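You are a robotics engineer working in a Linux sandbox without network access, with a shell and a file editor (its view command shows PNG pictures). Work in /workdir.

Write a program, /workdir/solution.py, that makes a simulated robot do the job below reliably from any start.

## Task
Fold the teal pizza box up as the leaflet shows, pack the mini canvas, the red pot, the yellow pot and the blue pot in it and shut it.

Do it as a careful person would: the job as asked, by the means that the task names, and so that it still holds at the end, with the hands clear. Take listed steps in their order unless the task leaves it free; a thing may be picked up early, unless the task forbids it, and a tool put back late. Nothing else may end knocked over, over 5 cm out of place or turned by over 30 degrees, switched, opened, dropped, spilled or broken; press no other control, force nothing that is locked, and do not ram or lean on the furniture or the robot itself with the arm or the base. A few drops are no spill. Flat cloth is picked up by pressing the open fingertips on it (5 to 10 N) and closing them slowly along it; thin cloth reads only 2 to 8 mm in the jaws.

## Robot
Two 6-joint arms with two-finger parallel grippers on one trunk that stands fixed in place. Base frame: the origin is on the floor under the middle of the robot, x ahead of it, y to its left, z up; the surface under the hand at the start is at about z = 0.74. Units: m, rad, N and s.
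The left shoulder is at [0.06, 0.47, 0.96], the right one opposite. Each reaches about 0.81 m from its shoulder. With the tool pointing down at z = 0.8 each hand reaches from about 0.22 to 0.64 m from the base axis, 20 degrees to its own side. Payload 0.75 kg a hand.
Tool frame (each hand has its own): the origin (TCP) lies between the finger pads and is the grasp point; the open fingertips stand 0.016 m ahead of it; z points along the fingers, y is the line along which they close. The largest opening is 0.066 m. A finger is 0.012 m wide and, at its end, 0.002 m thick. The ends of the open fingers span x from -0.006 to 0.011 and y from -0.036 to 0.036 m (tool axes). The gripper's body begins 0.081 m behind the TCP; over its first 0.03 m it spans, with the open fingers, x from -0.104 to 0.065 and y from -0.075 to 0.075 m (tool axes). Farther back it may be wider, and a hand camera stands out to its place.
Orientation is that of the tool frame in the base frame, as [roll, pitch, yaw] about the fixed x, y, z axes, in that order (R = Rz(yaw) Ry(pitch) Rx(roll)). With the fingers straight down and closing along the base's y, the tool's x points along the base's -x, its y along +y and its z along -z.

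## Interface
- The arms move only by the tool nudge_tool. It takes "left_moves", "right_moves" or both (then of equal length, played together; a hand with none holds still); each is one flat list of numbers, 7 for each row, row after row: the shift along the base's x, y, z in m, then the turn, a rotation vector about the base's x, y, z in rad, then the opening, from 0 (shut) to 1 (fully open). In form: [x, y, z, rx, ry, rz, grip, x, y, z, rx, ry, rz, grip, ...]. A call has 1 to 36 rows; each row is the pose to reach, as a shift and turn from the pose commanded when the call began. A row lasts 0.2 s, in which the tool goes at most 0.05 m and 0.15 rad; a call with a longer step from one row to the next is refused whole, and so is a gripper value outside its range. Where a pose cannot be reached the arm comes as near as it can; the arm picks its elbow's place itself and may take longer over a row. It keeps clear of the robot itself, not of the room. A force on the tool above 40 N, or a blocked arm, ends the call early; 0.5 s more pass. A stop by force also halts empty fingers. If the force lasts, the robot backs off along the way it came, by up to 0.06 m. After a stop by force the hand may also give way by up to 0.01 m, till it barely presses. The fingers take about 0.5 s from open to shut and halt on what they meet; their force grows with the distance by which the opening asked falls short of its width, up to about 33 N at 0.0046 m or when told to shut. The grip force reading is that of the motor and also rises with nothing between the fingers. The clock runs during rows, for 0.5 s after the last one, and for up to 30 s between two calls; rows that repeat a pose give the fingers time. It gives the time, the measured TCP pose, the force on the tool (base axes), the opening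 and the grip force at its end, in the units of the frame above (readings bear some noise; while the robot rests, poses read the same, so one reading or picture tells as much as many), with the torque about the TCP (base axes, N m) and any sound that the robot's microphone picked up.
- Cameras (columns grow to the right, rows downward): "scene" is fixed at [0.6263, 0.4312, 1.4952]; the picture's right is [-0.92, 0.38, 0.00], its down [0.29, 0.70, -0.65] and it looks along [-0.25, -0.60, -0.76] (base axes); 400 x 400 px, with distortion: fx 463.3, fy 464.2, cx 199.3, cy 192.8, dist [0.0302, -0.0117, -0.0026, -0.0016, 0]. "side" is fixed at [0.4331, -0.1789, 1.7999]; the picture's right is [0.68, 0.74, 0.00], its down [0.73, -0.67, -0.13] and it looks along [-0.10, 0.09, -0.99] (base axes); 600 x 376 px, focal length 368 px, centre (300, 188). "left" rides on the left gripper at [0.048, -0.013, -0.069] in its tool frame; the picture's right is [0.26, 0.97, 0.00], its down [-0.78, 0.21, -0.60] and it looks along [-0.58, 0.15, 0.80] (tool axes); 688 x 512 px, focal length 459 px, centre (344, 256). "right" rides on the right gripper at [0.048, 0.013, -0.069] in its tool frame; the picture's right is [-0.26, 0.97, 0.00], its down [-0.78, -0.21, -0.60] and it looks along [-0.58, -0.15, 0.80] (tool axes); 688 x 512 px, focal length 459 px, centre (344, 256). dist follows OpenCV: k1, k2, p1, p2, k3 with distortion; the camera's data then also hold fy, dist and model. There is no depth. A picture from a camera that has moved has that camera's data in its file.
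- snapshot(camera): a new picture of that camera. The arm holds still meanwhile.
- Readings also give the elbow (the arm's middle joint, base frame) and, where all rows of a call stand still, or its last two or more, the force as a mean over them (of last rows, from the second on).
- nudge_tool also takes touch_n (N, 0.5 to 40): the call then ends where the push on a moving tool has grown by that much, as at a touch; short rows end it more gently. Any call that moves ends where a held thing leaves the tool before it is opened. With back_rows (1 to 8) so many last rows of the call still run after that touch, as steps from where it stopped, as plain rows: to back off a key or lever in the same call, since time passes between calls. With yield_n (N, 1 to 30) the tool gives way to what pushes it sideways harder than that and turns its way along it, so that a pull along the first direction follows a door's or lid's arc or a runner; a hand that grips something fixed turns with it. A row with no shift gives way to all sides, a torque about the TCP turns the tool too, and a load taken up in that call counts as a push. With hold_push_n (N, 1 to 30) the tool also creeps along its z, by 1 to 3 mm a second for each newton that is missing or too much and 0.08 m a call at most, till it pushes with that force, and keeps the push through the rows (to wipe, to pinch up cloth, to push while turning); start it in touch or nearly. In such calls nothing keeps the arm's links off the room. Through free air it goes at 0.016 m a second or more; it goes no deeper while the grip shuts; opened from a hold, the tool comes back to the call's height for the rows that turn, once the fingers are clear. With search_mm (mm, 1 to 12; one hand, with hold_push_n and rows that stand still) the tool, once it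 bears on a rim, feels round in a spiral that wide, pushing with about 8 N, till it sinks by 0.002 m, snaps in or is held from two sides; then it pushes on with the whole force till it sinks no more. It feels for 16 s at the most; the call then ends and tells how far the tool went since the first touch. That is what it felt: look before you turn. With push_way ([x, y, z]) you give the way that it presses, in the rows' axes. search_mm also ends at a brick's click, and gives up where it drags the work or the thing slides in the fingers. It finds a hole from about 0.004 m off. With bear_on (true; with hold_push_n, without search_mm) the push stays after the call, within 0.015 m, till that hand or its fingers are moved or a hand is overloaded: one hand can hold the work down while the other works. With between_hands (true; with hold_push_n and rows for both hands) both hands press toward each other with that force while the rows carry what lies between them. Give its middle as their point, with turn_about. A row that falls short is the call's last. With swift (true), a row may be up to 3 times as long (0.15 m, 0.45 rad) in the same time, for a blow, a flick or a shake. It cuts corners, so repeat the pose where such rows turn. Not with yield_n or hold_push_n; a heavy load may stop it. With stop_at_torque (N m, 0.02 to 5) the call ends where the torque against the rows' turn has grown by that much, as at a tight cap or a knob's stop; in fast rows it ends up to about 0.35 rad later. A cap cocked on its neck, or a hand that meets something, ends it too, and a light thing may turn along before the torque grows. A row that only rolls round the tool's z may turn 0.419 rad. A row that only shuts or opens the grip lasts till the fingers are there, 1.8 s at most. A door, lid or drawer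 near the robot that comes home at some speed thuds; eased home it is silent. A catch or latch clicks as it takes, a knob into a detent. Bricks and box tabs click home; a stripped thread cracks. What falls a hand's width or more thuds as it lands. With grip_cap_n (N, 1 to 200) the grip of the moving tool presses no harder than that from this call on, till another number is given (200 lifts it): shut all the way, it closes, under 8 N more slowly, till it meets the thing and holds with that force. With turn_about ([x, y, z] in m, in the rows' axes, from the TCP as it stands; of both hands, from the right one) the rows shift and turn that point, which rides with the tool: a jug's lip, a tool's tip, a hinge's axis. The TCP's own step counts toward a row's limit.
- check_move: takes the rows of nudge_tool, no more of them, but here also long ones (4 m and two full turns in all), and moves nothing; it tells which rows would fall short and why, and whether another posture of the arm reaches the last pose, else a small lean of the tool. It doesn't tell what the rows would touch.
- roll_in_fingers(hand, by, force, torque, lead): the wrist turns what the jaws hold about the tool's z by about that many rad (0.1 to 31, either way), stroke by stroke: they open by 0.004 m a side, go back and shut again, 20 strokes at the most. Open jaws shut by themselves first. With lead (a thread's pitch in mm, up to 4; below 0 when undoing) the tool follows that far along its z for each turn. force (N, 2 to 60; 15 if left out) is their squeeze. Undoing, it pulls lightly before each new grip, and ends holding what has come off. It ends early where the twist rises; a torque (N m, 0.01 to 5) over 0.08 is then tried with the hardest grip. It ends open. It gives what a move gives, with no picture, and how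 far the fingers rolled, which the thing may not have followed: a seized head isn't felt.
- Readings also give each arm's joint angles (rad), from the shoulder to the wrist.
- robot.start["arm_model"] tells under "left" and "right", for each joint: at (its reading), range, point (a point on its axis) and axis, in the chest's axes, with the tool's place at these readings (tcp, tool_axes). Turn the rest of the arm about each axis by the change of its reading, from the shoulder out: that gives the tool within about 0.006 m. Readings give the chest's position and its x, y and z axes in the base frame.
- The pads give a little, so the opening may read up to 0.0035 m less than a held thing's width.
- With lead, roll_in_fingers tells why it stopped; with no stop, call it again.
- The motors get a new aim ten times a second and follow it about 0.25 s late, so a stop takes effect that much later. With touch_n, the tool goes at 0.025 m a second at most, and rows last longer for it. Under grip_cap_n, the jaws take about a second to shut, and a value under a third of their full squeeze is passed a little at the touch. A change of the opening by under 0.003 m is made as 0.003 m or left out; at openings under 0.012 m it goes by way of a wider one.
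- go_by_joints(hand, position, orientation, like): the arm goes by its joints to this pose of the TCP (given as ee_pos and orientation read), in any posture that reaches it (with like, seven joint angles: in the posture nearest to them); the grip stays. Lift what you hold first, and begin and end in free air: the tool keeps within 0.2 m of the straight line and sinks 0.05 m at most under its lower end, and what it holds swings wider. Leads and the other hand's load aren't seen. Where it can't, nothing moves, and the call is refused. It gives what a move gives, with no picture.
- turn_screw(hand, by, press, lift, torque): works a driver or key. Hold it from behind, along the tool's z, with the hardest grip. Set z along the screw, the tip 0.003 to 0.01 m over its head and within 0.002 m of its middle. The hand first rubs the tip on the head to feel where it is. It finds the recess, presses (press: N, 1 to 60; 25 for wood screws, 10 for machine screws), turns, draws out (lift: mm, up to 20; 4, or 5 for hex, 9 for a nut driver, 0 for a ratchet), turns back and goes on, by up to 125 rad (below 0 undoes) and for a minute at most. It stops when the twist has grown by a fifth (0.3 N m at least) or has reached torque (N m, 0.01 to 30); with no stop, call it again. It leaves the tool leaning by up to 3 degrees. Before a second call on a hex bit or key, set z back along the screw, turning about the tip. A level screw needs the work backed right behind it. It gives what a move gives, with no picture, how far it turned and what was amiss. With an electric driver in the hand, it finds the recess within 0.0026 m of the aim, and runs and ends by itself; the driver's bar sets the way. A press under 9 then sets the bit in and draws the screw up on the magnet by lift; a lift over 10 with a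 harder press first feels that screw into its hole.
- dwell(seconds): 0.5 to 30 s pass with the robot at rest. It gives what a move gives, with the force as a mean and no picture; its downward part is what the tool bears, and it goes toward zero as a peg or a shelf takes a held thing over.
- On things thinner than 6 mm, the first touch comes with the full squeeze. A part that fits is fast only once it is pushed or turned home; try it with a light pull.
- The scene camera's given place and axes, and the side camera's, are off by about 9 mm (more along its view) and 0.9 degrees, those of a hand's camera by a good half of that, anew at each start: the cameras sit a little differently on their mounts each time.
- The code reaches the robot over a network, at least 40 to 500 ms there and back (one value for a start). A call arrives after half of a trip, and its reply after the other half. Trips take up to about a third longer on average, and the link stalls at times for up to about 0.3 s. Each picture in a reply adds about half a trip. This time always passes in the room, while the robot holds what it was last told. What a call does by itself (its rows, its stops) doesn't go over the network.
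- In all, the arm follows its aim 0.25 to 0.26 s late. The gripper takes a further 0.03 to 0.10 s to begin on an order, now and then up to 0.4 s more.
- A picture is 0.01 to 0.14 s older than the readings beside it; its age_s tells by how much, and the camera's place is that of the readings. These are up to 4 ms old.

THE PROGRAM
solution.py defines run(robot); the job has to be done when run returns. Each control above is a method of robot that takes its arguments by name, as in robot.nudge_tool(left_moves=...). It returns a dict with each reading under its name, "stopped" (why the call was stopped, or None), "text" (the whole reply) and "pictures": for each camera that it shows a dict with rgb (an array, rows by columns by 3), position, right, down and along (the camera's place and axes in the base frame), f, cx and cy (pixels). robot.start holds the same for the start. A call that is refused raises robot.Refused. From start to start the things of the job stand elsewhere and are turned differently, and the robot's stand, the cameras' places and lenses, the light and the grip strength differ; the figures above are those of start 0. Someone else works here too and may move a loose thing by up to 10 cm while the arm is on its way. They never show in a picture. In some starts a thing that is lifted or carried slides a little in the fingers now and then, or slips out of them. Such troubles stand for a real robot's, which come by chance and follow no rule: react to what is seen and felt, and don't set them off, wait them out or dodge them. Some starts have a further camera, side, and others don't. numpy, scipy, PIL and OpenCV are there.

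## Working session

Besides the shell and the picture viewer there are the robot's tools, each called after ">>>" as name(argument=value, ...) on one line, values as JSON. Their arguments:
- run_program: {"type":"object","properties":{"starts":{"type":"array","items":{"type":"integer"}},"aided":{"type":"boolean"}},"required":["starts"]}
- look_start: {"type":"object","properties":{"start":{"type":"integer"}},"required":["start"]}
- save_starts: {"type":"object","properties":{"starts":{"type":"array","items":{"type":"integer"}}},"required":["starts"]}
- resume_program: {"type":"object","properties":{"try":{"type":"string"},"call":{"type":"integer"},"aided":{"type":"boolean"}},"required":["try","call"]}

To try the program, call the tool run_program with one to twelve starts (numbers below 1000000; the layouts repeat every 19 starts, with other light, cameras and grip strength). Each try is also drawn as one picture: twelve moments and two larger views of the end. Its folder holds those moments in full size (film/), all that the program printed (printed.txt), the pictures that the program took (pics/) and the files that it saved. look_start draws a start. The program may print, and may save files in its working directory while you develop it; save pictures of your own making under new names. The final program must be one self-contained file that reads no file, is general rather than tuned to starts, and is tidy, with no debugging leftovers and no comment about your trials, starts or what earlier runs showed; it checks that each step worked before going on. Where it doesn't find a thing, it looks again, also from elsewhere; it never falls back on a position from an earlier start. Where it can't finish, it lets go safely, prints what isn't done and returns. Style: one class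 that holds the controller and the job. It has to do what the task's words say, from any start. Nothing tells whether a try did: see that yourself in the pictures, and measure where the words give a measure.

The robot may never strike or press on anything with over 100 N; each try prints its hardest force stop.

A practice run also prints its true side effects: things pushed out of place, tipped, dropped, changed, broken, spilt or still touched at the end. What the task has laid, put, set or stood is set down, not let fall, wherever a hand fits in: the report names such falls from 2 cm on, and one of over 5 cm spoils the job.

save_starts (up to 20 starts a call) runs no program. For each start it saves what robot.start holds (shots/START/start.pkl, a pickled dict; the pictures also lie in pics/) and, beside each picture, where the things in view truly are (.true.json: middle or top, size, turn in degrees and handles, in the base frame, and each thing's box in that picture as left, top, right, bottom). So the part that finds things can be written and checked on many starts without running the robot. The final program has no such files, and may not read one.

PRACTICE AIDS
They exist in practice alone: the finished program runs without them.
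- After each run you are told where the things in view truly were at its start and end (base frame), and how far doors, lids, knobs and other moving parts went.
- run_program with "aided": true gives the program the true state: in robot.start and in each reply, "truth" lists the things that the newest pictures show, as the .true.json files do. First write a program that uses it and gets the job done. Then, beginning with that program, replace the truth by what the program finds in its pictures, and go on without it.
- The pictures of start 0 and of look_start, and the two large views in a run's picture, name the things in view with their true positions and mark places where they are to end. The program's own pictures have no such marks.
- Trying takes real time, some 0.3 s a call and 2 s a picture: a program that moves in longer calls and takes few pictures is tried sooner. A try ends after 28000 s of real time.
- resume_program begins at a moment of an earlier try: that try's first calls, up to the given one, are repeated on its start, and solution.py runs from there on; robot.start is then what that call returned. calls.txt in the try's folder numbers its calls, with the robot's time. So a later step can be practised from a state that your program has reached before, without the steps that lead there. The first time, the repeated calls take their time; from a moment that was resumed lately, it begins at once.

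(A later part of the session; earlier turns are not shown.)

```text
truly, at the start (base frame, m): teal pizza box middle [0.379, -0.131, 0.741], turned 19.0 degrees; mini canvas middle [0.456, 0.225, 0.749], turned -20.0 degrees; teal pizza box inside top [0.378, -0.129, 0.743], turned 19.0 degrees; red pot middle [0.549, 0.23, 0.75], turned 43.0 degrees; yellow pot middle [0.248, 0.323, 0.75], turned 73.0 degrees; blue pot middle [0.368, 0.413, 0.75], turned -41.0 degrees; teal pizza box left back ear middle [0.235, -0.057, 0.741], turned to 0.0 degrees (shut 90.0, open 0.0); teal pizza box back wall middle [0.341, -0.02, 0.741], turned to -0.0 degrees (shut 90.0, open 0.0); teal pizza box right lid wing middle [0.4, 0.122, 0.741], turned to 0.0 degrees (shut 90.0, open 0.0); teal pizza box lid flap middle [0.27, 0.188, 0.741], turned to 0.0 degrees (shut 90.0, open 0.0); teal pizza box left lid wing middle [0.207, 0.056, 0.741], turned to 0.0 degrees (shut 90.0, open 0.0); teal pizza box lid middle [0.305, 0.086, 0.741], turned to 0.0 degrees (shut 90.0, open 0.0); teal pizza box left side middle [0.273, -0.167, 0.741], turned to 0.0 degrees (shut 90.0, open 0.0); teal pizza box right back ear middle [0.447, 0.016, 0.741], turned to 0.0 degrees (shut 90.0, open 0.0); teal pizza box right side middle [0.485, -0.095, 0.741], turned to 0.0 degrees (shut 90.0, open 0.0); teal pizza box left front ear middle [0.311, -0.278, 0.741], turned to -0.0 degrees (shut 90.0, open 0.0)
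truly, at the end (base frame, m): teal pizza box middle [0.39, -0.011, 0.741], turned 165.0 degrees; mini canvas middle [0.356, -0.029, 0.752], turned -15.0 degrees; teal pizza box inside top [0.389, -0.013, 0.743], turned 165.0 degrees; red pot middle [0.414, -0.049, 0.753], turned -21.0 degrees; yellow pot middle [0.43, 0.017, 0.753], turned 7.0 degrees; blue pot middle [0.366, 0.042, 0.753], turned -136.0 degrees; teal pizza box back wall middle [0.365, -0.1, 0.767], turned to 87.7 degrees (shut 90.0, open 0.0); teal pizza box right front ear middle [0.357, 0.089, 0.767], turned to 89.6 degrees (shut 90.0, open 0.0); teal pizza box wall top middle [0.413, 0.074, 0.793], turned to 89.4 degrees (shut 90.0, open 0.0); teal pizza box right back ear middle [0.31, -0.081, 0.767], turned to 89.5 degrees (shut 90.0, open 0.0); teal pizza box left back ear middle [0.422, -0.112, 0.767], turned to 89.5 degrees (shut 90.0, open 0.0); teal pizza box front wall middle [0.414, 0.078, 0.767], turned to 89.4 degrees (shut 90.0, open 0.0); teal pizza box inner wall middle [0.412, 0.071, 0.767], turned to 89.8 degrees (shut 90.0, open 0.0); teal pizza box lid flap middle [0.41, 0.066, 0.765], turned to 85.3 degrees (shut 90.0, open 0.0); teal pizza box lid middle [0.388, -0.018, 0.789], turned to 94.4 degrees (shut 90.0, open 0.0); teal pizza box right side middle [0.306, 0.012, 0.767], turned to 89.6 degrees (shut 90.0, open 0.0)
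truly, parts that move: teal pizza box left back ear turns from 90 (shut) to 0 (open) degrees: 0 at the start, -29.9 to 146.2 on the way, 89.5 at the end; teal pizza box back wall turns from 90 (shut) to 0 (open) degrees: -0 at the start, -0.7 to 90.5 on the way, 87.7 at the end; teal pizza box right lid wing turns from 90 (shut) to 0 (open) degrees: 0 at the start, 0 to 147.3 on the way, 88 at the end; teal pizza box lid flap turns from 90 (shut) to 0 (open) degrees: 0 at the start, -41.6 to 119.4 on the way, 85.3 at the end; teal pizza box left lid wing turns from 90 (shut) to 0 (open) degrees: 0 at the start, 0 to 147 on the way, 88 at the end; teal pizza box lid turns from 90 (shut) to 0 (open) degrees: 0 at the start, -1.9 to 94.5 on the way, 94.4 at the end; teal pizza box left side turns from 90 (shut) to 0 (open) degrees: 0 at the start, -0.1 to 148.8 on the way, 89.6 at the end; teal pizza box right back ear turns from 90 (shut) to 0 (open) degrees: 0 at the start, -42.9 to 149.9 on the way, 89.5 at the end
[] | 390,-11,165 Rs=90 Rfe=90 Rbe=90 Lbe=90 fw=89 top=89 iw=90 bw=88 lid=94 flap=85

start 186: the program ran to its end; ended at 1202 s after 665 calls; force stops 0; side effects: none; picture: runs/089_start186/film.png
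truly, at the start (base frame, m): teal pizza box middle [0.418, -0.084, 0.741], turned -149.0 degrees; mini canvas middle [0.359, 0.278, 0.749], turned 108.0 degrees; teal pizza box inside top [0.418, -0.086, 0.743], turned -149.0 degrees; red pot middle [0.536, 0.221, 0.75], turned 100.0 degrees; yellow pot middle [0.606, 0.325, 0.75], turned 141.0 degrees; blue pot middle [0.448, 0.252, 0.75], turned 18.0 degrees; teal pizza box right front ear middle [0.261, -0.041, 0.741], turned to -0.0 degrees (shut 90.0, open 0.0); teal pizza box front wall middle [0.357, 0.016, 0.741], turned to -0.0 degrees (shut 90.0, open 0.0); teal pizza box wall top middle [0.342, 0.041, 0.741], turned to -0.0 degrees (shut 90.0, open 0.0); teal pizza box inner wall middle [0.328, 0.065, 0.741], turned to 0.0 degrees (shut 90.0, open 0.0); teal pizza box right side middle [0.321, -0.142, 0.741], turned to 0.0 degrees (shut 90.0, open 0.0); teal pizza box left front ear middle [0.453, 0.074, 0.741], turned to -0.0 degrees (shut 90.0, open 0.0); teal pizza box left side middle [0.514, -0.027, 0.741], turned to 0.0 degrees (shut 90.0, open 0.0); teal pizza box right back ear middle [0.382, -0.242, 0.741], turned to 0.0 degrees (shut 90.0, open 0.0); teal pizza box back wall middle [0.478, -0.185, 0.741], turned to -0.0 degrees (shut 90.0, open 0.0); teal pizza box left back ear middle [0.574, -0.127, 0.741], turned to 0.0 degrees (shut 90.0, open 0.0)
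truly, at the end (base frame, m): teal pizza box middle [0.391, -0.004, 0.741], turned 166.0 degrees; mini canvas middle [0.358, -0.025, 0.752], turned -15.0 degrees; teal pizza box inside top [0.391, -0.006, 0.743], turned 166.0 degrees; red pot middle [0.417, -0.047, 0.753], turned 37.0 degrees; yellow pot middle [0.431, 0.024, 0.753], turned 51.0 degrees; blue pot middle [0.368, 0.046, 0.753], turned -58.0 degrees; teal pizza box right front ear middle [0.357, 0.095, 0.767], turned to 89.6 degrees (shut 90.0, open 0.0); teal pizza box back wall middle [0.368, -0.094, 0.767], turned to 88.0 degrees (shut 90.0, open 0.0); teal pizza box wall top middle [0.413, 0.082, 0.793], turned to 85.2 degrees (shut 90.0, open 0.0); teal pizza box right back ear middle [0.313, -0.076, 0.767], turned to 89.5 degrees (shut 90.0, open 0.0); teal pizza box left back ear middle [0.426, -0.104, 0.767], turned to 89.5 degrees (shut 90.0, open 0.0); teal pizza box front wall middle [0.414, 0.085, 0.767], turned to 89.5 degrees (shut 90.0, open 0.0); teal pizza box inner wall middle [0.412, 0.078, 0.768], turned to 93.9 degrees (shut 90.0, open 0.0); teal pizza box lid flap middle [0.411, 0.074, 0.765], turned to 85.6 degrees (shut 90.0, open 0.0); teal pizza box lid middle [0.389, -0.011, 0.789], turned to 94.2 degrees (shut 90.0, open 0.0); teal pizza box right side middle [0.307, 0.017, 0.767], turned to 89.6 degrees (shut 90.0, open 0.0)
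truly, parts that move: teal pizza box right front ear turns from 90 (shut) to 0 (open) degrees: -0 at the start, -50.4 to 149.5 on the way, 89.6 at the end; teal pizza box front wall turns from 90 (shut) to 0 (open) degrees: -0 at the start, -0 to 90.6 on the way, 89.5 at the end; teal pizza box wall top turns from 90 (shut) to 0 (open) degrees: -0 at the start, -0.4 to 98.3 on the way, 85.2 at the end; teal pizza box inner wall turns from 90 (shut) to 0 (open) degrees: 0 at the start, 0 to 109.4 on the way, 93.9 at the end; teal pizza box right side turns from 90 (shut) to 0 (open) degrees: 0 at the start, 0 to 154.3 on the way, 89.6 at the end; teal pizza box left front ear turns from 90 (shut) to 0 (open) degrees: -0 at the start, -23.2 to 149.8 on the way, 89.6 at the end; teal pizza box left side turns from 90 (shut) to 0 (open) degrees: 0 at the start, 0 to 146.4 on the way, 89.6 at the end; teal pizza box right back ear turns from 90 (shut) to 0 (open) degrees: 0 at the start, -50.7 to 149.6 on the way, 89.5 at the end
[] | 391,-4,166 Rs=90 Rfe=90 Rbe=90 Lbe=90 fw=90 top=85 iw=94 bw=88 lid=94 flap=86

start 187: the program ran to its end; ended at 1220 s after 699 calls; force stops 0; side effects: none; picture: runs/089_start187/film.png
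truly, at the start (base frame, m): teal pizza box middle [0.351, -0.183, 0.741], turned 171.0 degrees; mini canvas middle [0.61, 0.157, 0.749], turned -81.0 degrees; teal pizza box inside top [0.351, -0.185, 0.743], turned 171.0 degrees; red pot middle [0.446, 0.144, 0.75], turned -176.0 degrees; yellow pot middle [0.581, 0.01, 0.75], turned -164.0 degrees; blue pot middle [0.569, -0.136, 0.75], turned 5.0 degrees; teal pizza box left side middle [0.462, -0.2, 0.741], turned to 0.0 degrees (shut 90.0, open 0.0); teal pizza box back wall middle [0.334, -0.299, 0.741], turned to -0.0 degrees (shut 90.0, open 0.0); teal pizza box front wall middle [0.369, -0.067, 0.741], turned to -0.0 degrees (shut 90.0, open 0.0); teal pizza box right side middle [0.24, -0.166, 0.741], turned to 0.0 degrees (shut 90.0, open 0.0); teal pizza box inner wall middle [0.377, -0.011, 0.741], turned to 0.0 degrees (shut 90.0, open 0.0); teal pizza box left back ear middle [0.445, -0.315, 0.741], turned to 0.0 degrees (shut 90.0, open 0.0); teal pizza box wall top middle [0.373, -0.039, 0.741], turned to -0.0 degrees (shut 90.0, open 0.0); teal pizza box left front ear middle [0.48, -0.084, 0.741], turned to -0.0 degrees (shut 90.0, open 0.0); teal pizza box right back ear middle [0.223, -0.282, 0.741], turned to 0.0 degrees (shut 90.0, open 0.0); teal pizza box right front ear middle [0.258, -0.05, 0.741], turned to -0.0 degrees (shut 90.0, open 0.0)
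truly, at the end (base frame, m): teal pizza box middle [0.391, -0.011, 0.741], turned 166.0 degrees; mini canvas middle [0.359, -0.032, 0.752], turned 167.0 degrees; teal pizza box inside top [0.391, -0.013, 0.743], turned 166.0 degrees; red pot middle [0.418, -0.053, 0.753], turned 136.0 degrees; yellow pot middle [0.433, 0.019, 0.753], turned 135.0 degrees; blue pot middle [0.368, 0.036, 0.753], turned 48.0 degrees; teal pizza box back wall middle [0.369, -0.1, 0.767], turned to 89.1 degrees (shut 90.0, open 0.0); teal pizza box right back ear middle [0.313, -0.082, 0.767], turned to 89.6 degrees (shut 90.0, open 0.0); teal pizza box right front ear middle [0.358, 0.089, 0.767], turned to 89.6 degrees (shut 90.0, open 0.0); teal pizza box left back ear middle [0.426, -0.111, 0.767], turned to 89.6 degrees (shut 90.0, open 0.0); teal pizza box wall top middle [0.413, 0.075, 0.793], turned to 85.6 degrees (shut 90.0, open 0.0); teal pizza box front wall middle [0.414, 0.078, 0.767], turned to 89.5 degrees (shut 90.0, open 0.0); teal pizza box inner wall middle [0.412, 0.071, 0.768], turned to 93.6 degrees (shut 90.0, open 0.0); teal pizza box lid flap middle [0.411, 0.067, 0.765], turned to 87.0 degrees (shut 90.0, open 0.0); teal pizza box lid middle [0.39, -0.016, 0.789], turned to 93.1 degrees (shut 90.0, open 0.0); teal pizza box right side middle [0.307, 0.01, 0.767], turned to 89.6 degrees (shut 90.0, open 0.0)
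truly, parts that move: teal pizza box left side turns from 90 (shut) to 0 (open) degrees: 0 at the start, 0 to 148.4 on the way, 89.6 at the end; teal pizza box back wall turns from 90 (shut) to 0 (open) degrees: -0 at the start, -0.5 to 90.5 on the way, 89.1 at the end; teal pizza box front wall turns from 90 (shut) to 0 (open) degrees: -0 at the start, -0 to 90.6 on the way, 89.5 at the end; teal pizza box right side turns from 90 (shut) to 0 (open) degrees: 0 at the start, 0 to 151.3 on the way, 89.6 at the end; teal pizza box inner wall turns from 90 (shut) to 0 (open) degrees: 0 at the start, -0.1 to 109.8 on the way, 93.6 at the end; teal pizza box left back ear turns from 90 (shut) to 0 (open) degrees: 0 at the start, -28.5 to 150 on the way, 89.6 at the end; teal pizza box wall top turns from 90 (shut) to 0 (open) degrees: -0 at the start, -0.5 to 98.3 on the way, 85.6 at the end; teal pizza box left front ear turns from 90 (shut) to 0 (open) degrees: -0 at the start, -28 to 149.1 on the way, 89.6 at the end
[] | 391,-11,166 Rs=90 Rfe=90 Rbe=90 Lbe=90 fw=90 top=86 iw=94 bw=89 lid=93 flap=87

start 188: the program ran to its end; ended at 1364 s after 641 calls; force stops 0; side effects: none; picture: runs/089_start188/film.png
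truly, at the start (base frame, m): teal pizza box middle [0.408, -0.032, 0.741], turned 177.0 degrees; mini canvas middle [0.551, 0.341, 0.749], turned -136.0 degrees; teal pizza box inside top [0.408, -0.034, 0.743], turned 177.0 degrees; red pot middle [0.433, 0.311, 0.75], turned -96.0 degrees; yellow pot middle [0.379, 0.222, 0.75], turned -60.0 degrees; blue pot middle [0.285, 0.218, 0.75], turned -122.0 degrees; teal pizza box right side middle [0.296, -0.026, 0.741], turned to 0.0 degrees (shut 90.0, open 0.0); teal pizza box right front ear middle [0.303, 0.091, 0.741], turned to -0.0 degrees (shut 90.0, open 0.0); teal pizza box front wall middle [0.415, 0.085, 0.741], turned to -0.0 degrees (shut 90.0, open 0.0); teal pizza box right back ear middle [0.289, -0.142, 0.741], turned to 0.0 degrees (shut 90.0, open 0.0); teal pizza box back wall middle [0.401, -0.15, 0.741], turned to -0.0 degrees (shut 90.0, open 0.0); teal pizza box wall top middle [0.416, 0.113, 0.741], turned to -0.0 degrees (shut 90.0, open 0.0); teal pizza box left side middle [0.52, -0.039, 0.741], turned to 0.0 degrees (shut 90.0, open 0.0); teal pizza box inner wall middle [0.418, 0.142, 0.741], turned to 0.0 degrees (shut 90.0, open 0.0); teal pizza box left front ear middle [0.527, 0.078, 0.741], turned to -0.0 degrees (shut 90.0, open 0.0); teal pizza box left back ear middle [0.513, -0.156, 0.741], turned to 0.0 degrees (shut 90.0, open 0.0)
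truly, at the end (base frame, m): teal pizza box middle [0.394, -0.014, 0.741], turned 165.0 degrees; mini canvas middle [0.358, -0.04, 0.752], turned 165.0 degrees; teal pizza box inside top [0.393, -0.016, 0.743], turned 165.0 degrees; red pot middle [0.42, -0.052, 0.753], turned -167.0 degrees; yellow pot middle [0.436, 0.012, 0.753], turned -127.0 degrees; blue pot middle [0.369, 0.035, 0.753], turned -178.0 degrees; teal pizza box back wall middle [0.37, -0.103, 0.767], turned to 88.5 degrees (shut 90.0, open 0.0); teal pizza box right front ear middle [0.361, 0.086, 0.767], turned to 89.6 degrees (shut 90.0, open 0.0); teal pizza box right back ear middle [0.315, -0.085, 0.767], turned to 89.5 degrees (shut 90.0, open 0.0); teal pizza box left back ear middle [0.427, -0.114, 0.767], turned to 89.5 degrees (shut 90.0, open 0.0); teal pizza box wall top middle [0.416, 0.072, 0.793], turned to 88.5 degrees (shut 90.0, open 0.0); teal pizza box front wall middle [0.417, 0.075, 0.767], turned to 89.4 degrees (shut 90.0, open 0.0); teal pizza box inner wall middle [0.415, 0.068, 0.768], turned to 90.7 degrees (shut 90.0, open 0.0); teal pizza box lid flap middle [0.414, 0.064, 0.765], turned to 86.2 degrees (shut 90.0, open 0.0); teal pizza box lid middle [0.392, -0.02, 0.789], turned to 93.7 degrees (shut 90.0, open 0.0); teal pizza box right side middle [0.31, 0.008, 0.767], turned to 89.6 degrees (shut 90.0, open 0.0)
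truly, parts that move: teal pizza box right side turns from 90 (shut) to 0 (open) degrees: 0 at the start, 0 to 154.9 on the way, 89.6 at the end; teal pizza box right front ear turns from 90 (shut) to 0 (open) degrees: -0 at the start, -52.5 to 149.9 on the way, 89.6 at the end; teal pizza box front wall turns from 90 (shut) to 0 (open) degrees: -0 at the start, -0.1 to 90.6 on the way, 89.4 at the end; teal pizza box right back ear turns from 90 (shut) to 0 (open) degrees: 0 at the start, -52.9 to 147.9 on the way, 89.5 at the end; teal pizza box back wall turns from 90 (shut) to 0 (open) degrees: -0 at the start, -0.9 to 90.5 on the way, 88.5 at the end; teal pizza box wall top turns from 90 (shut) to 0 (open) degrees: -0 at the start, -0.4 to 98.3 on the way, 88.5 at the end; teal pizza box left side turns from 90 (shut) to 0 (open) degrees: 0 at the start, 0 to 148.6 on the way, 89.6 at the end; teal pizza box inner wall turns from 90 (shut) to 0 (open) degrees: 0 at the start, 0 to 109.7 on the way, 90.7 at the end
[] | 394,-14,165 Rs=90 Rfe=90 Rbe=90 Lbe=90 fw=89 top=88 iw=91 bw=88 lid=94 flap=86
```

```bash
cd /workdir && cp job.py solution.py && cat lg.sh && for r in 089_start180:118:128 089_start184:203:213 089_start1000:371:381; do IFS=: read a b c <<<$r; echo == $a; W=170 ./lg.sh $a $b $c; done; echo == red; W=170 ./lg.sh 089_start184 650 680
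```

```text
#!/bin/sh
# lg.sh rundir from to [pattern]
grep -v "peer\|rise" runs/$1*/log.txt | awk -v a=$2 -v b=$3 '$1>=a && $1<=b' | grep -E "${4:-.}" | sed -E 's/ (Rs|Ls|Rfe|Lfe)=(8[5-9]|9[0-9])//g; s/ (fw|top|iw)=(8[7-9]|9[0-2])//g; s/ (Rbe|Lbe)=(-[0-9]+|88|89|90)//g; s/   m / /; s/ +/ /g; s/\[ /[/g; s/_front_wall//' | cut -c1-${W:-150}
== 089_start180
118 lift_side:1486 r[-100 69 3] e[4 -1 -1] o43.2/4 | 400,-68,167 Ls=30
119 lift_side:1489 r[-100 69 4] e[0 -1 0] o40.3/14 | 400,-68,167 Ls=33
120 lift_side:1499 r[-94 69 3] e[4 -1 -1] o29.5/9 | 396,-72,169 Ls=49
121 lift_side:1499 r[-89 69 4] e[4 -1 0] o18.4/6 | 397,-72,169 Ls=65
122 !! stopped in row 4 (right hand): the held thing left the tool; the commanded pose is now the measured one []
123 !! stopped in row 1 (right hand): the held thing left the tool; the commanded pose is now the measured one []
126 !! stopped in row 1 (right hand): the force on the tool passed its limit at 45 N (the readings are from after the stop); the commanded pose is now the measured one []
126 lift_side:1499 r[-84 68 3] e[0 0 0] o5.8/2 | 398,-73,171 Ls=79
126 SETBACK stopped in row 1 (right hand): the force on the tool passed its limit at 45 N (the readings are from after the stop); the commanded pose is now the measured o
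127 <lambda>:2051 l[160 -315 230] e[0 0 0] o15.8/0 | 398,-73,171 Ls=79
128 <lambda>:2052 l[160 -316 275] e[0 -1 0] o15.8/0 | 398,-73,171 Ls=79
== 089_start184
203 lift_side:1489 r[-92 72 2] e[7 2 -2] o33.0/6 | 406,-62,165 Ls=44
204 lift_side:1499 r[-87 71 2] e[7 1 -2] o21.7/7 | 406,-62,165 Ls=59
205 !! stopped in row 4 (right hand): the held thing left the tool; the commanded pose is now the measured one []
206 !! stopped in row 1 (right hand): the held thing left the tool; the commanded pose is now the measured one []
207 !! stopped in row 1 (right hand): the held thing left the tool; the commanded pose is now the measured one []
211 !! stopped in row 1 (right hand): the force on the tool passed its limit at 43 N (the readings are from after the stop); the commanded pose is now the measured one []
211 lift_side:1499 r[-81 70 3] e[0 0 0] o9.7/3 | 404,-63,167 Ls=74
211 SETBACK stopped in row 1 (right hand): the force on the tool passed its limit at 43 N (the readings are from after the stop); the commanded pose is now the measured o
212 <lambda>:2051 l[173 -308 233] e[0 1 0] o16.0/0 | 404,-63,167 Ls=74
213 <lambda>:2052 l[174 -308 275] e[1 0 -3] o16.0/0 | 404,-63,167 Ls=74
== 089_start1000
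371 lift_side:1499 r[-102 72 2] e[-1 2 -2] o46.3/16 | 403,-56,160 Rs=64 Ls=18
372 lift_side:1507 r[-93 72 19] e[3 2 -1] o42.4/13 | 407,-54,156 Rs=64 Ls=61
373 lift_side:1511 r[-106 67 1] e[6 -3 -3] o65.3/1 | 395,-58,162 Rs=64 Ls=27
374 lift_side:1486 r[-96 68 1] e[7 -2 -3] o42.4/12 | 396,-58,162 Rs=64 Ls=27
375 !! stopped in row 4 (right hand): the held thing left the tool; the commanded pose is now the measured one []
376 !! stopped in row 1 (right hand): the held thing left the tool; the commanded pose is now the measured one []
379 !! stopped in row 1 (right hand): the force on the tool passed its limit at 40 N (the readings are from after the stop); the commanded pose is now the measured one []
379 lift_side:1499 r[-92 67 2] e[0 0 0] o29.4/5 | 397,-61,163 Rs=64 Ls=49
379 SETBACK stopped in row 1 (right hand): the force on the tool passed its limit at 40 N (the readings are from after the stop); the commanded pose is now the measured o
380 <lambda>:2051 l[188 -290 230] e[0 0 0] o65.5/0 | 397,-61,163 Rs=64 Ls=49
381 <lambda>:2052 l[188 -291 274] e[1 -1 -2] o65.5/0 | 397,-61,163 Rs=64 Ls=49
== red
650 s 82 left mini canvas near 1.4 [-3. 1.]
650 STEP 12 packing the mini canvas t=1254 wall=2402 cpu=31 | 413,19,165 top=85 iw=95 bw=32 flap=70 e(-3,1,-0.1,t0) top+4 iw-4
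653 v 83 left 80 e(-3,2,-0.1,t0) top+4 iw-4
656 s 84 left red pot near 8.5 [-3. 1.]
656 T red pot left [556. 133. 745.] [435. -25. 748.] lean 15
658 s 85 left red pot near 0.0 [12. -102.]
659 transfer:1225 l[-105 -148 29] e[1 1 1] o57.8/0 | 413,19,165 top=85 iw=95 lid=6 Rw=87 Lw=87 flap=70
661 transfer:1227 l[-112 -148 6] e[0 -1 1] o57.8/0 | 413,19,165 top=85 iw=95 lid=6 Rw=87 Lw=87 flap=70
662 transfer:1228 l[-115 -146 6] e[-3 1 1] o0.0/18 | 413,19,165 top=85 iw=95 lid=6 Rw=87 Lw=87 flap=70
662 SETBACK the red pot is not in the jaws ['pack:1968', 'bring:1290', 'transfer:1230'] | 413,19,165 top=85 iw=95 lid=6 Rw=87 Lw=87 flap=70
663 <lambda>:2051 l[-118 -146 8] e[-3 1 2] o16.0/0 | 413,19,165 top=85 iw=95 lid=6 Rw=87 Lw=87 flap=70
664 <lambda>:2052 l[-105 -150 48] e[-1 0 -2] o16.0/0 | 413,19,165 top=85 iw=95 lid=6 Rw=87 Lw=87 flap=70
667 <lambda>:2051 r[19 310 235] e[0 1 -1] o65.8/0 | 413,19,165 top=85 iw=95 bw=32 lid=6 Rw=87 Lw=87 flap=70
668 <lambda>:2052 r[18 309 280] e[-1 1 -1] o65.8/0 | 413,19,165 top=85 iw=95 lid=6 Rw=87 Lw=87 flap=70
673 v 86 left 101 e(-4,2,-0.0,t0) top+4 iw-4
676 s 87 left red pot near 0.0 [-1. -132.]
679 s 88 left red pot near 11.2 [-3. 2.]
```

```bash
cd /workdir && grep -h SETBACK runs/08[679]_start*/log.txt | sed -E 's/^[0-9]+ //; s/\|.*//; s/[0-9]+(\.[0-9]+)? N/N/g; s/:[0-9]+//g' | cut -c1-230 | sort | uniq -c | sort -rn
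```

```text
      6 SETBACK the box is not to be seen ['shut', 'inspect', 'track_box'] 
      4 SETBACK stopped in row 1 (right hand): the force on the tool passed its limit at N (the readings are from after the stop); the commanded pose is now the measured one ['fold_sides', 'lift_side', 'move', 'move_both', 'send'] 
      3 SETBACK the mini canvas is not to be seen ['find_things', 'survey'] 
      3 SETBACK the lid is not shut ['shut'] 
      2 SETBACK the left hand does not reach [266.  99. 843.] ['fold_front_ears', 'fold_ear', 'glide', 'need_posture'] 
      2 SETBACK the blue pot is not to be seen ['pack', 'bring', 'locate', 'survey'] 
      2 SETBACK stopped in row 2 (right hand): the force on the tool passed its limit at N (the readings are from after the stop); the commanded pose is now the measured one ['shut', 'tuck_flap', 'move_both', 'send'] 
      1 SETBACK the yellow pot is not in the jaws ['pack', 'bring', 'transfer'] 
      1 SETBACK the red pot is not in the jaws ['pack', 'bring', 'transfer'] 
      1 SETBACK the mini canvas is not in the jaws ['pack', 'bring', 'transfer'] 
      1 SETBACK the left hand does not reach [264.  99. 843.] ['fold_front_ears', 'fold_ear', 'glide', 'need_posture'] 
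      1 SETBACK the blue pot is not to be seen from close by ['pack', 'bring', 'locate'] 
      1 SETBACK stopped in row 9 (right hand): the force on the tool passed its limit at N (the readings are from after the stop); the commanded pose is now the measured one ['fold_sides', 'lift_side', 'move', 'move_both', 'send'] 
      1 SETBACK stopped in row 4 (right hand): the force on the tool passed its limit at N (the readings are from after the stop); the commanded pose is now the measured one ['fold_sides', 'lift_side', 'move', 'move_both', 'send'] 
```

>>> run_program(starts=[1012,1013,1014,1015,1016,1017,1018,1019,1020,1021,1022,1023], aided=false)

```text
start 1012: the program ran to its end; ended at 1226 s after 657 calls; force stops 0; side effects: none; picture: runs/090_start1012/film.png
truly, at the start (base frame, m): teal pizza box middle [0.48, -0.018, 0.741], turned -160.0 degrees; mini canvas middle [0.558, 0.223, 0.749], turned -177.0 degrees; teal pizza box inside top [0.481, -0.019, 0.743], turned -160.0 degrees; red pot middle [0.631, 0.282, 0.75], turned 92.0 degrees; yellow pot middle [0.459, 0.271, 0.75], turned -7.0 degrees; blue pot middle [0.39, 0.257, 0.75], turned 52.0 degrees; teal pizza box right side middle [0.375, -0.057, 0.741], turned to 0.0 degrees (shut 90.0, open 0.0); teal pizza box right front ear middle [0.334, 0.053, 0.741], turned to -0.0 degrees (shut 90.0, open 0.0); teal pizza box inner wall middle [0.419, 0.146, 0.741], turned to 0.0 degrees (shut 90.0, open 0.0); teal pizza box right back ear middle [0.416, -0.166, 0.741], turned to 0.0 degrees (shut 90.0, open 0.0); teal pizza box wall top middle [0.429, 0.119, 0.741], turned to -0.0 degrees (shut 90.0, open 0.0); teal pizza box front wall middle [0.439, 0.092, 0.741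], turned to -0.0 degrees (shut 90.0, open 0.0); teal pizza box left front ear middle [0.544, 0.132, 0.741], turned to -0.0 degrees (shut 90.0, open 0.0); teal pizza box back wall middle [0.521, -0.127, 0.741], turned to -0.0 degrees (shut 90.0, open 0.0); teal pizza box right lid wing middle [0.466, -0.271, 0.741], turned to 0.0 degrees (shut 90.0, open 0.0); teal pizza box left side middle [0.586, 0.022, 0.741], turned to 0.0 degrees (shut 90.0, open 0.0)
truly, at the end (base frame, m): teal pizza box middle [0.391, -0.008, 0.741], turned 165.0 degrees; mini canvas middle [0.359, -0.027, 0.752], turned 167.0 degrees; teal pizza box inside top [0.391, -0.01, 0.743], turned 165.0 degrees; red pot middle [0.418, -0.046, 0.753], turned 21.0 degrees; yellow pot middle [0.432, 0.02, 0.753], turned -84.0 degrees; blue pot middle [0.369, 0.044, 0.753], turned -21.0 degrees; teal pizza box back wall middle [0.368, -0.097, 0.767], turned to 87.9 degrees (shut 90.0, open 0.0); teal pizza box right front ear middle [0.358, 0.092, 0.767], turned to 89.6 degrees (shut 90.0, open 0.0); teal pizza box wall top middle [0.414, 0.078, 0.793], turned to 86.9 degrees (shut 90.0, open 0.0); teal pizza box left back ear middle [0.426, -0.108, 0.767], turned to 89.5 degrees (shut 90.0, open 0.0); teal pizza box front wall middle [0.415, 0.081, 0.767], turned to 89.4 degrees (shut 90.0, open 0.0); teal pizza box inner wall middle [0.413, 0.074, 0.768], turned to 92.3 degrees (shut 90.0, open 0.0); teal pizza box lid flap middle [0.412, 0.07, 0.765], turned to 85.5 degrees (shut 90.0, open 0.0); teal pizza box lid middle [0.39, -0.015, 0.789], turned to 94.3 degrees (shut 90.0, open 0.0); teal pizza box right side middle [0.308, 0.014, 0.767], turned to 89.6 degrees (shut 90.0, open 0.0); teal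 pizza box left front ear middle [0.469, 0.063, 0.767], turned to 89.6 degrees (shut 90.0, open 0.0)
truly, parts that move: teal pizza box right side turns from 90 (shut) to 0 (open) degrees: 0 at the start, 0 to 154.8 on the way, 89.6 at the end; teal pizza box right front ear turns from 90 (shut) to 0 (open) degrees: -0 at the start, -51.9 to 149.3 on the way, 89.6 at the end; teal pizza box inner wall turns from 90 (shut) to 0 (open) degrees: 0 at the start, 0 to 110 on the way, 92.3 at the end; teal pizza box right back ear turns from 90 (shut) to 0 (open) degrees: 0 at the start, -52.2 to 148.7 on the way, 89.5 at the end; teal pizza box wall top turns from 90 (shut) to 0 (open) degrees: -0 at the start, -0.4 to 98.3 on the way, 86.9 at the end; teal pizza box front wall turns from 90 (shut) to 0 (open) degrees: -0 at the start, -0.1 to 90.5 on the way, 89.4 at the end; teal pizza box left front ear turns from 90 (shut) to 0 (open) degrees: -0 at the start, -27.8 to 150.7 on the way, 89.6 at the end; teal pizza box back wall turns from 90 (shut) to 0 (open) degrees: -0 at the start, -0.8 to 90.5 on the way, 87.9 at the end
The box is folded, packed and shut.

start 1013: the program ran to its end; ended at 1220 s after 689 calls; force stops 0; side effects: none; picture: runs/090_start1013/film.png
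truly, at the start (base frame, m): teal pizza box middle [0.353, -0.101, 0.741], turned 156.0 degrees; mini canvas middle [0.607, 0.053, 0.749], turned -36.0 degrees; teal pizza box inside top [0.352, -0.102, 0.743], turned 156.0 degrees; red pot middle [0.4, 0.166, 0.75], turned -153.0 degrees; yellow pot middle [0.57, -0.175, 0.75], turned 171.0 degrees; blue pot middle [0.603, 0.168, 0.75], turned -156.0 degrees; teal pizza box left side middle [0.455, -0.147, 0.741], turned to 0.0 degrees (shut 90.0, open 0.0); teal pizza box left back ear middle [0.407, -0.253, 0.741], turned to 0.0 degrees (shut 90.0, open 0.0); teal pizza box back wall middle [0.304, -0.208, 0.741], turned to -0.0 degrees (shut 90.0, open 0.0); teal pizza box inner wall middle [0.425, 0.059, 0.741], turned to 0.0 degrees (shut 90.0, open 0.0); teal pizza box left front ear middle [0.503, -0.04, 0.741], turned to -0.0 degrees (shut 90.0, open 0.0); teal pizza box front wall middle [0.401, 0.006, 0.741], turned to -0.0 degrees (shut 90.0, open 0.0); teal pizza box right front ear middle [0.299, 0.053, 0.741], turned to -0.0 degrees (shut 90.0, open 0.0); teal pizza box wall top middle [0.413, 0.033, 0.741], turned to -0.0 degrees (shut 90.0, open 0.0); teal pizza box right side middle [0.25, -0.054, 0.741], turned to 0.0 degrees (shut 90.0, open 0.0); teal pizza box right back ear middle [0.203, -0.161, 0.741], turned to 0.0 degrees (shut 90.0, open 0.0)
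truly, at the end (base frame, m): teal pizza box middle [0.394, -0.009, 0.741], turned 165.0 degrees; mini canvas middle [0.359, -0.035, 0.752], turned 166.0 degrees; teal pizza box inside top [0.393, -0.01, 0.743], turned 165.0 degrees; red pot middle [0.421, -0.052, 0.753], turned 158.0 degrees; yellow pot middle [0.436, 0.02, 0.753], turned -114.0 degrees; blue pot middle [0.373, 0.045, 0.753], turned 128.0 degrees; teal pizza box back wall middle [0.37, -0.098, 0.767], turned to 87.7 degrees (shut 90.0, open 0.0); teal pizza box right front ear middle [0.36, 0.091, 0.767], turned to 89.6 degrees (shut 90.0, open 0.0); teal pizza box left back ear middle [0.428, -0.109, 0.767], turned to 89.5 degrees (shut 90.0, open 0.0); teal pizza box wall top middle [0.416, 0.077, 0.793], turned to 86.3 degrees (shut 90.0, open 0.0); teal pizza box front wall middle [0.417, 0.08, 0.767], turned to 89.4 degrees (shut 90.0, open 0.0); teal pizza box inner wall middle [0.415, 0.073, 0.768], turned to 92.9 degrees (shut 90.0, open 0.0); teal pizza box lid flap middle [0.414, 0.069, 0.765], turned to 85.2 degrees (shut 90.0, open 0.0); teal pizza box lid middle [0.392, -0.016, 0.789], turned to 94.5 degrees (shut 90.0, open 0.0); teal pizza box right side middle [0.31, 0.013, 0.767], turned to 89.7 degrees (shut 90.0, open 0.0); teal pizza box right lid wing middle [0.312, 0.008, 0.769], turned to 88.0 degrees (shut 90.0, open 0.0)
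truly, parts that move: teal pizza box left side turns from 90 (shut) to 0 (open) degrees: 0 at the start, 0 to 147.8 on the way, 89.6 at the end; teal pizza box left back ear turns from 90 (shut) to 0 (open) degrees: 0 at the start, -27.7 to 148.2 on the way, 89.5 at the end; teal pizza box back wall turns from 90 (shut) to 0 (open) degrees: -0 at the start, -0.5 to 90.5 on the way, 87.7 at the end; teal pizza box inner wall turns from 90 (shut) to 0 (open) degrees: 0 at the start, 0 to 109.6 on the way, 92.9 at the end; teal pizza box left front ear turns from 90 (shut) to 0 (open) degrees: -0 at the start, -27.3 to 148 on the way, 89.6 at the end; teal pizza box front wall turns from 90 (shut) to 0 (open) degrees: -0 at the start, -0.1 to 90.6 on the way, 89.4 at the end; teal pizza box right front ear turns from 90 (shut) to 0 (open) degrees: -0 at the start, -26 to 149.8 on the way, 89.6 at the end; teal pizza box wall top turns from 90 (shut) to 0 (open) degrees: -0 at the start, -0.5 to 98.2 on the way, 86.3 at the end
The box is folded, packed and shut.

start 1014: the program ran to its end; ended at 1383 s after 741 calls; force stops 0; side effects: none; picture: runs/090_start1014/film.png
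truly, at the start (base frame, m): teal pizza box middle [0.433, -0.26, 0.741], turned 114.0 degrees; mini canvas middle [0.663, 0.163, 0.749], turned -10.0 degrees; teal pizza box inside top [0.431, -0.261, 0.743], turned 114.0 degrees; red pot middle [0.46, -0.036, 0.75], turned -37.0 degrees; yellow pot middle [0.548, -0.028, 0.75], turned 134.0 degrees; blue pot middle [0.361, -0.034, 0.75], turned -38.0 degrees; teal pizza box back wall middle [0.326, -0.307, 0.741], turned to -0.0 degrees (shut 90.0, open 0.0); teal pizza box right back ear middle [0.281, -0.204, 0.741], turned to 0.0 degrees (shut 90.0, open 0.0); teal pizza box right side middle [0.388, -0.157, 0.741], turned to 0.0 degrees (shut 90.0, open 0.0); teal pizza box lid middle [0.223, -0.352, 0.741], turned to 0.0 degrees (shut 90.0, open 0.0); teal pizza box right lid wing middle [0.179, -0.26, 0.741], turned to 0.0 degrees (shut 90.0, open 0.0); teal pizza box left back ear middle [0.371, -0.41, 0.741], turned to 0.0 degrees (shut 90.0, open 0.0); teal pizza box left side middle [0.478, -0.363, 0.741], turned to 0.0 degrees (shut 90.0, open 0.0); teal pizza box right front ear middle [0.496, -0.111, 0.741], turned to -0.0 degrees (shut 90.0, open 0.0); teal pizza box front wall middle [0.541, -0.213, 0.741], turned to -0.0 degrees (shut 90.0, open 0.0); teal pizza box left lid wing middle [0.261, -0.447, 0.741], turned to 0.0 degrees (shut 90.0, open 0.0)
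truly, at the end (base frame, m): teal pizza box middle [0.391, -0.009, 0.741], turned 165.0 degrees; mini canvas middle [0.357, -0.025, 0.752], turned -14.0 degrees; teal pizza box inside top [0.391, -0.01, 0.743], turned 165.0 degrees; red pot middle [0.416, -0.047, 0.753], turned -92.0 degrees; yellow pot middle [0.427, 0.023, 0.753], turned 73.0 degrees; blue pot middle [0.369, 0.043, 0.753], turned -84.0 degrees; teal pizza box back wall middle [0.367, -0.098, 0.767], turned to 87.8 degrees (shut 90.0, open 0.0); teal pizza box right front ear middle [0.359, 0.092, 0.767], turned to 89.6 degrees (shut 90.0, open 0.0); teal pizza box right back ear middle [0.312, -0.079, 0.767], turned to 89.5 degrees (shut 90.0, open 0.0); teal pizza box wall top middle [0.415, 0.077, 0.792], turned to 91.1 degrees (shut 90.0, open 0.0); teal pizza box left back ear middle [0.424, -0.109, 0.767], turned to 89.5 degrees (shut 90.0, open 0.0); teal pizza box front wall middle [0.416, 0.08, 0.767], turned to 89.4 degrees (shut 90.0, open 0.0); teal pizza box inner wall middle [0.414, 0.073, 0.767], turned to 88.1 degrees (shut 90.0, open 0.0); teal pizza box lid flap middle [0.412, 0.069, 0.765], turned to 85.4 degrees (shut 90.0, open 0.0); teal pizza box lid middle [0.389, -0.015, 0.789], turned to 94.4 degrees (shut 90.0, open 0.0); teal pizza box right side middle [0.308, 0.014, 0.767], turned to 89.7 degrees (shut 90.0, open 0.0)
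truly, parts that move: teal pizza box back wall turns from 90 (shut) to 0 (open) degrees: -0 at the start, -0.9 to 90.5 on the way, 87.8 at the end; teal pizza box right back ear turns from 90 (shut) to 0 (open) degrees: 0 at the start, -51.6 to 149.6 on the way, 89.5 at the end; teal pizza box right side turns from 90 (shut) to 0 (open) degrees: 0 at the start, -0.2 to 154.5 on the way, 89.7 at the end; teal pizza box lid turns from 90 (shut) to 0 (open) degrees: 0 at the start, -2.6 to 94.5 on the way, 94.4 at the end; teal pizza box right lid wing turns from 90 (shut) to 0 (open) degrees: 0 at the start, -0.1 to 145.4 on the way, 88 at the end; teal pizza box left back ear turns from 90 (shut) to 0 (open) degrees: 0 at the start, -22.7 to 149.4 on the way, 89.5 at the end; teal pizza box left side turns from 90 (shut) to 0 (open) degrees: 0 at the start, 0 to 146 on the way, 89.6 at the end; teal pizza box right front ear turns from 90 (shut) to 0 (open) degrees: -0 at the start, -51.2 to 149.9 on the way, 89.6 at the end
The box is folded, packed and shut.

start 1015: the program ran to its end; ended at 1435 s after 706 calls; force stops 0; side effects: none; picture: runs/090_start1015/film.png
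truly, at the start (base frame, m): teal pizza box middle [0.284, -0.119, 0.741], turned 160.0 degrees; mini canvas middle [0.531, 0.021, 0.749], turned 134.0 degrees; teal pizza box inside top [0.284, -0.121, 0.743], turned 160.0 degrees; red pot middle [0.41, 0.12, 0.75], turned 120.0 degrees; yellow pot middle [0.505, -0.145, 0.75], turned -156.0 degrees; blue pot middle [0.622, 0.143, 0.75], turned 11.0 degrees; teal pizza box inner wall middle [0.343, 0.046, 0.741], turned to 0.0 degrees (shut 90.0, open 0.0); teal pizza box wall top middle [0.333, 0.019, 0.741], turned to -0.0 degrees (shut 90.0, open 0.0); teal pizza box left side middle [0.39, -0.157, 0.741], turned to 0.0 degrees (shut 90.0, open 0.0); teal pizza box back wall middle [0.245, -0.23, 0.741], turned to -0.0 degrees (shut 90.0, open 0.0); teal pizza box front wall middle [0.324, -0.009, 0.741], turned to -0.0 degrees (shut 90.0, open 0.0); teal pizza box left back ear middle [0.351, -0.267, 0.741], turned to 0.0 degrees (shut 90.0, open 0.0); teal pizza box right front ear middle [0.218, 0.029, 0.741], turned to -0.0 degrees (shut 90.0, open 0.0); teal pizza box right side middle [0.179, -0.081, 0.741], turned to 0.0 degrees (shut 90.0, open 0.0); teal pizza box left front ear middle [0.429, -0.046, 0.741], turned to -0.0 degrees (shut 90.0, open 0.0); teal pizza box lid middle [0.208, -0.335, 0.741], turned to 0.0 degrees (shut 90.0, open 0.0)
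truly, at the end (base frame, m): teal pizza box middle [0.385, -0.008, 0.741], turned 166.0 degrees; mini canvas middle [0.352, -0.037, 0.752], turned 164.0 degrees; teal pizza box inside top [0.384, -0.01, 0.743], turned 166.0 degrees; red pot middle [0.412, -0.049, 0.753], turned 60.0 degrees; yellow pot middle [0.428, 0.019, 0.753], turned -92.0 degrees; blue pot middle [0.362, 0.043, 0.753], turned -64.0 degrees; teal pizza box back wall middle [0.362, -0.098, 0.767], turned to 87.6 degrees (shut 90.0, open 0.0); teal pizza box right front ear middle [0.351, 0.092, 0.767], turned to 89.6 degrees (shut 90.0, open 0.0); teal pizza box wall top middle [0.407, 0.078, 0.793], turned to 90.5 degrees (shut 90.0, open 0.0); teal pizza box left back ear middle [0.419, -0.108, 0.767], turned to 89.5 degrees (shut 90.0, open 0.0); teal pizza box front wall middle [0.407, 0.081, 0.767], turned to 89.4 degrees (shut 90.0, open 0.0); teal pizza box inner wall middle [0.406, 0.074, 0.767], turned to 88.7 degrees (shut 90.0, open 0.0); teal pizza box lid flap middle [0.405, 0.069, 0.765], turned to 85.2 degrees (shut 90.0, open 0.0); teal pizza box lid middle [0.383, -0.015, 0.789], turned to 94.5 degrees (shut 90.0, open 0.0); teal pizza box right side middle [0.301, 0.013, 0.767], turned to 89.6 degrees (shut 90.0, open 0.0); teal pizza box right lid wing middle [0.304, 0.008, 0.769], turned to 88.0 degrees (shut 90.0, open 0.0)
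truly, parts that move: teal pizza box inner wall turns from 90 (shut) to 0 (open) degrees: 0 at the start, -0.2 to 107.5 on the way, 88.7 at the end; teal pizza box wall top turns from 90 (shut) to 0 (open) degrees: -0 at the start, -0.4 to 98.4 on the way, 90.5 at the end; teal pizza box left side turns from 90 (shut) to 0 (open) degrees: 0 at the start, 0 to 149.5 on the way, 89.6 at the end; teal pizza box back wall turns from 90 (shut) to 0 (open) degrees: -0 at the start, -0.9 to 90.5 on the way, 87.6 at the end; teal pizza box front wall turns from 90 (shut) to 0 (open) degrees: -0 at the start, -0.1 to 90.6 on the way, 89.4 at the end; teal pizza box left back ear turns from 90 (shut) to 0 (open) degrees: 0 at the start, -32.6 to 147.8 on the way, 89.5 at the end; teal pizza box right front ear turns from 90 (shut) to 0 (open) degrees: -0 at the start, -44.9 to 149.4 on the way, 89.6 at the end; teal pizza box right side turns from 90 (shut) to 0 (open) degrees: 0 at the start, 0 to 152.7 on the way, 89.6 at the end
The box is folded, packed and shut.

start 1016: the program ran to its end; ended at 1248 s after 652 calls; force stops 0; side effects: none; picture: runs/090_start1016/film.png
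truly, at the start (base frame, m): teal pizza box middle [0.418, -0.09, 0.741], turned -170.0 degrees; mini canvas middle [0.349, 0.244, 0.749], turned 107.0 degrees; teal pizza box inside top [0.418, -0.092, 0.743], turned -170.0 degrees; red pot middle [0.358, 0.36, 0.75], turned 20.0 degrees; yellow pot middle [0.541, 0.223, 0.75], turned 100.0 degrees; blue pot middle [0.253, 0.263, 0.75], turned -166.0 degrees; teal pizza box right front ear middle [0.288, 0.007, 0.741], turned to -0.0 degrees (shut 90.0, open 0.0); teal pizza box right side middle [0.307, -0.109, 0.741], turned to 0.0 degrees (shut 90.0, open 0.0); teal pizza box front wall middle [0.398, 0.025, 0.741], turned to -0.0 degrees (shut 90.0, open 0.0); teal pizza box wall top middle [0.393, 0.054, 0.741], turned to -0.0 degrees (shut 90.0, open 0.0); teal pizza box inner wall middle [0.389, 0.082, 0.741], turned to 0.0 degrees (shut 90.0, open 0.0); teal pizza box right back ear middle [0.327, -0.224, 0.741], turned to 0.0 degrees (shut 90.0, open 0.0); teal pizza box left front ear middle [0.509, 0.044, 0.741], turned to -0.0 degrees (shut 90.0, open 0.0); teal pizza box back wall middle [0.438, -0.206, 0.741], turned to -0.0 degrees (shut 90.0, open 0.0); teal pizza box left side middle [0.528, -0.072, 0.741], turned to 0.0 degrees (shut 90.0, open 0.0); teal pizza box left back ear middle [0.548, -0.187, 0.741], turned to 0.0 degrees (shut 90.0, open 0.0)
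truly, at the end (base frame, m): teal pizza box middle [0.386, -0.011, 0.741], turned 165.0 degrees; mini canvas middle [0.353, -0.029, 0.752], turned -15.0 degrees; teal pizza box inside top [0.385, -0.013, 0.743], turned 165.0 degrees; red pot middle [0.41, -0.055, 0.753], turned -50.0 degrees; yellow pot middle [0.428, 0.018, 0.753], turned 22.0 degrees; blue pot middle [0.363, 0.037, 0.753], turned 136.0 degrees; teal pizza box back wall middle [0.362, -0.1, 0.767], turned to 89.2 degrees (shut 90.0, open 0.0); teal pizza box right front ear middle [0.352, 0.089, 0.767], turned to 89.6 degrees (shut 90.0, open 0.0); teal pizza box wall top middle [0.408, 0.074, 0.793], turned to 88.4 degrees (shut 90.0, open 0.0); teal pizza box right back ear middle [0.307, -0.082, 0.767], turned to 89.6 degrees (shut 90.0, open 0.0); teal pizza box left back ear middle [0.42, -0.112, 0.767], turned to 89.6 degrees (shut 90.0, open 0.0); teal pizza box front wall middle [0.409, 0.077, 0.767], turned to 89.4 degrees (shut 90.0, open 0.0); teal pizza box inner wall middle [0.407, 0.071, 0.768], turned to 90.8 degrees (shut 90.0, open 0.0); teal pizza box lid flap middle [0.406, 0.067, 0.765], turned to 87.0 degrees (shut 90.0, open 0.0); teal pizza box lid middle [0.384, -0.017, 0.789], turned to 93.0 degrees (shut 90.0, open 0.0); teal pizza box right side middle [0.302, 0.01, 0.767], turned to 89.6 degrees (shut 90.0, open 0.0)
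truly, parts that move: teal pizza box right front ear turns from 90 (shut) to 0 (open) degrees: -0 at the start, -24.1 to 149.3 on the way, 89.6 at the end; teal pizza box right side turns from 90 (shut) to 0 (open) degrees: 0 at the start, 0 to 146.6 on the way, 89.6 at the end; teal pizza box front wall turns from 90 (shut) to 0 (open) degrees: -0 at the start, -0.1 to 90.6 on the way, 89.4 at the end; teal pizza box wall top turns from 90 (shut) to 0 (open) degrees: -0 at the start, -0.3 to 98.3 on the way, 88.4 at the end; teal pizza box inner wall turns from 90 (shut) to 0 (open) degrees: 0 at the start, 0 to 109.4 on the way, 90.8 at the end; teal pizza box right back ear turns from 90 (shut) to 0 (open) degrees: 0 at the start, -24.4 to 150 on the way, 89.6 at the end; teal pizza box left front ear turns from 90 (shut) to 0 (open) degrees: -0 at the start, -25.6 to 148.8 on the way, 89.6 at the end; teal pizza box back wall turns from 90 (shut) to 0 (open) degrees: -0 at the start, -0.9 to 90.5 on the way, 89.2 at the end
The box is folded, packed and shut.

start 1017: the program ran to its end; ended at 1260 s after 712 calls; force stops 0; side effects: none; picture: runs/090_start1017/film.png
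truly, at the start (base frame, m): teal pizza box middle [0.311, -0.148, 0.741], turned 113.0 degrees; mini canvas middle [0.627, 0.188, 0.749], turned -86.0 degrees; teal pizza box inside top [0.31, -0.149, 0.743], turned 113.0 degrees; red pot middle [0.498, 0.257, 0.75], turned -38.0 degrees; yellow pot middle [0.311, 0.074, 0.75], turned 130.0 degrees; blue pot middle [0.467, 0.076, 0.75], turned -54.0 degrees; teal pizza box right front ear middle [0.375, 0.001, 0.741], turned to -0.0 degrees (shut 90.0, open 0.0); teal pizza box right side middle [0.267, -0.045, 0.741], turned to 0.0 degrees (shut 90.0, open 0.0); teal pizza box front wall middle [0.419, -0.102, 0.741], turned to -0.0 degrees (shut 90.0, open 0.0); teal pizza box wall top middle [0.446, -0.091, 0.741], turned to -0.0 degrees (shut 90.0, open 0.0); teal pizza box inner wall middle [0.472, -0.079, 0.741], turned to 0.0 degrees (shut 90.0, open 0.0); teal pizza box left front ear middle [0.463, -0.205, 0.741], turned to -0.0 degrees (shut 90.0, open 0.0); teal pizza box left side middle [0.355, -0.251, 0.741], turned to 0.0 degrees (shut 90.0, open 0.0); teal pizza box back wall middle [0.203, -0.194, 0.741], turned to -0.0 degrees (shut 90.0, open 0.0); teal pizza box left back ear middle [0.248, -0.297, 0.741], turned to 0.0 degrees (shut 90.0, open 0.0); teal pizza box lid middle [0.1, -0.238, 0.741], turned to 0.0 degrees (shut 90.0, open 0.0)
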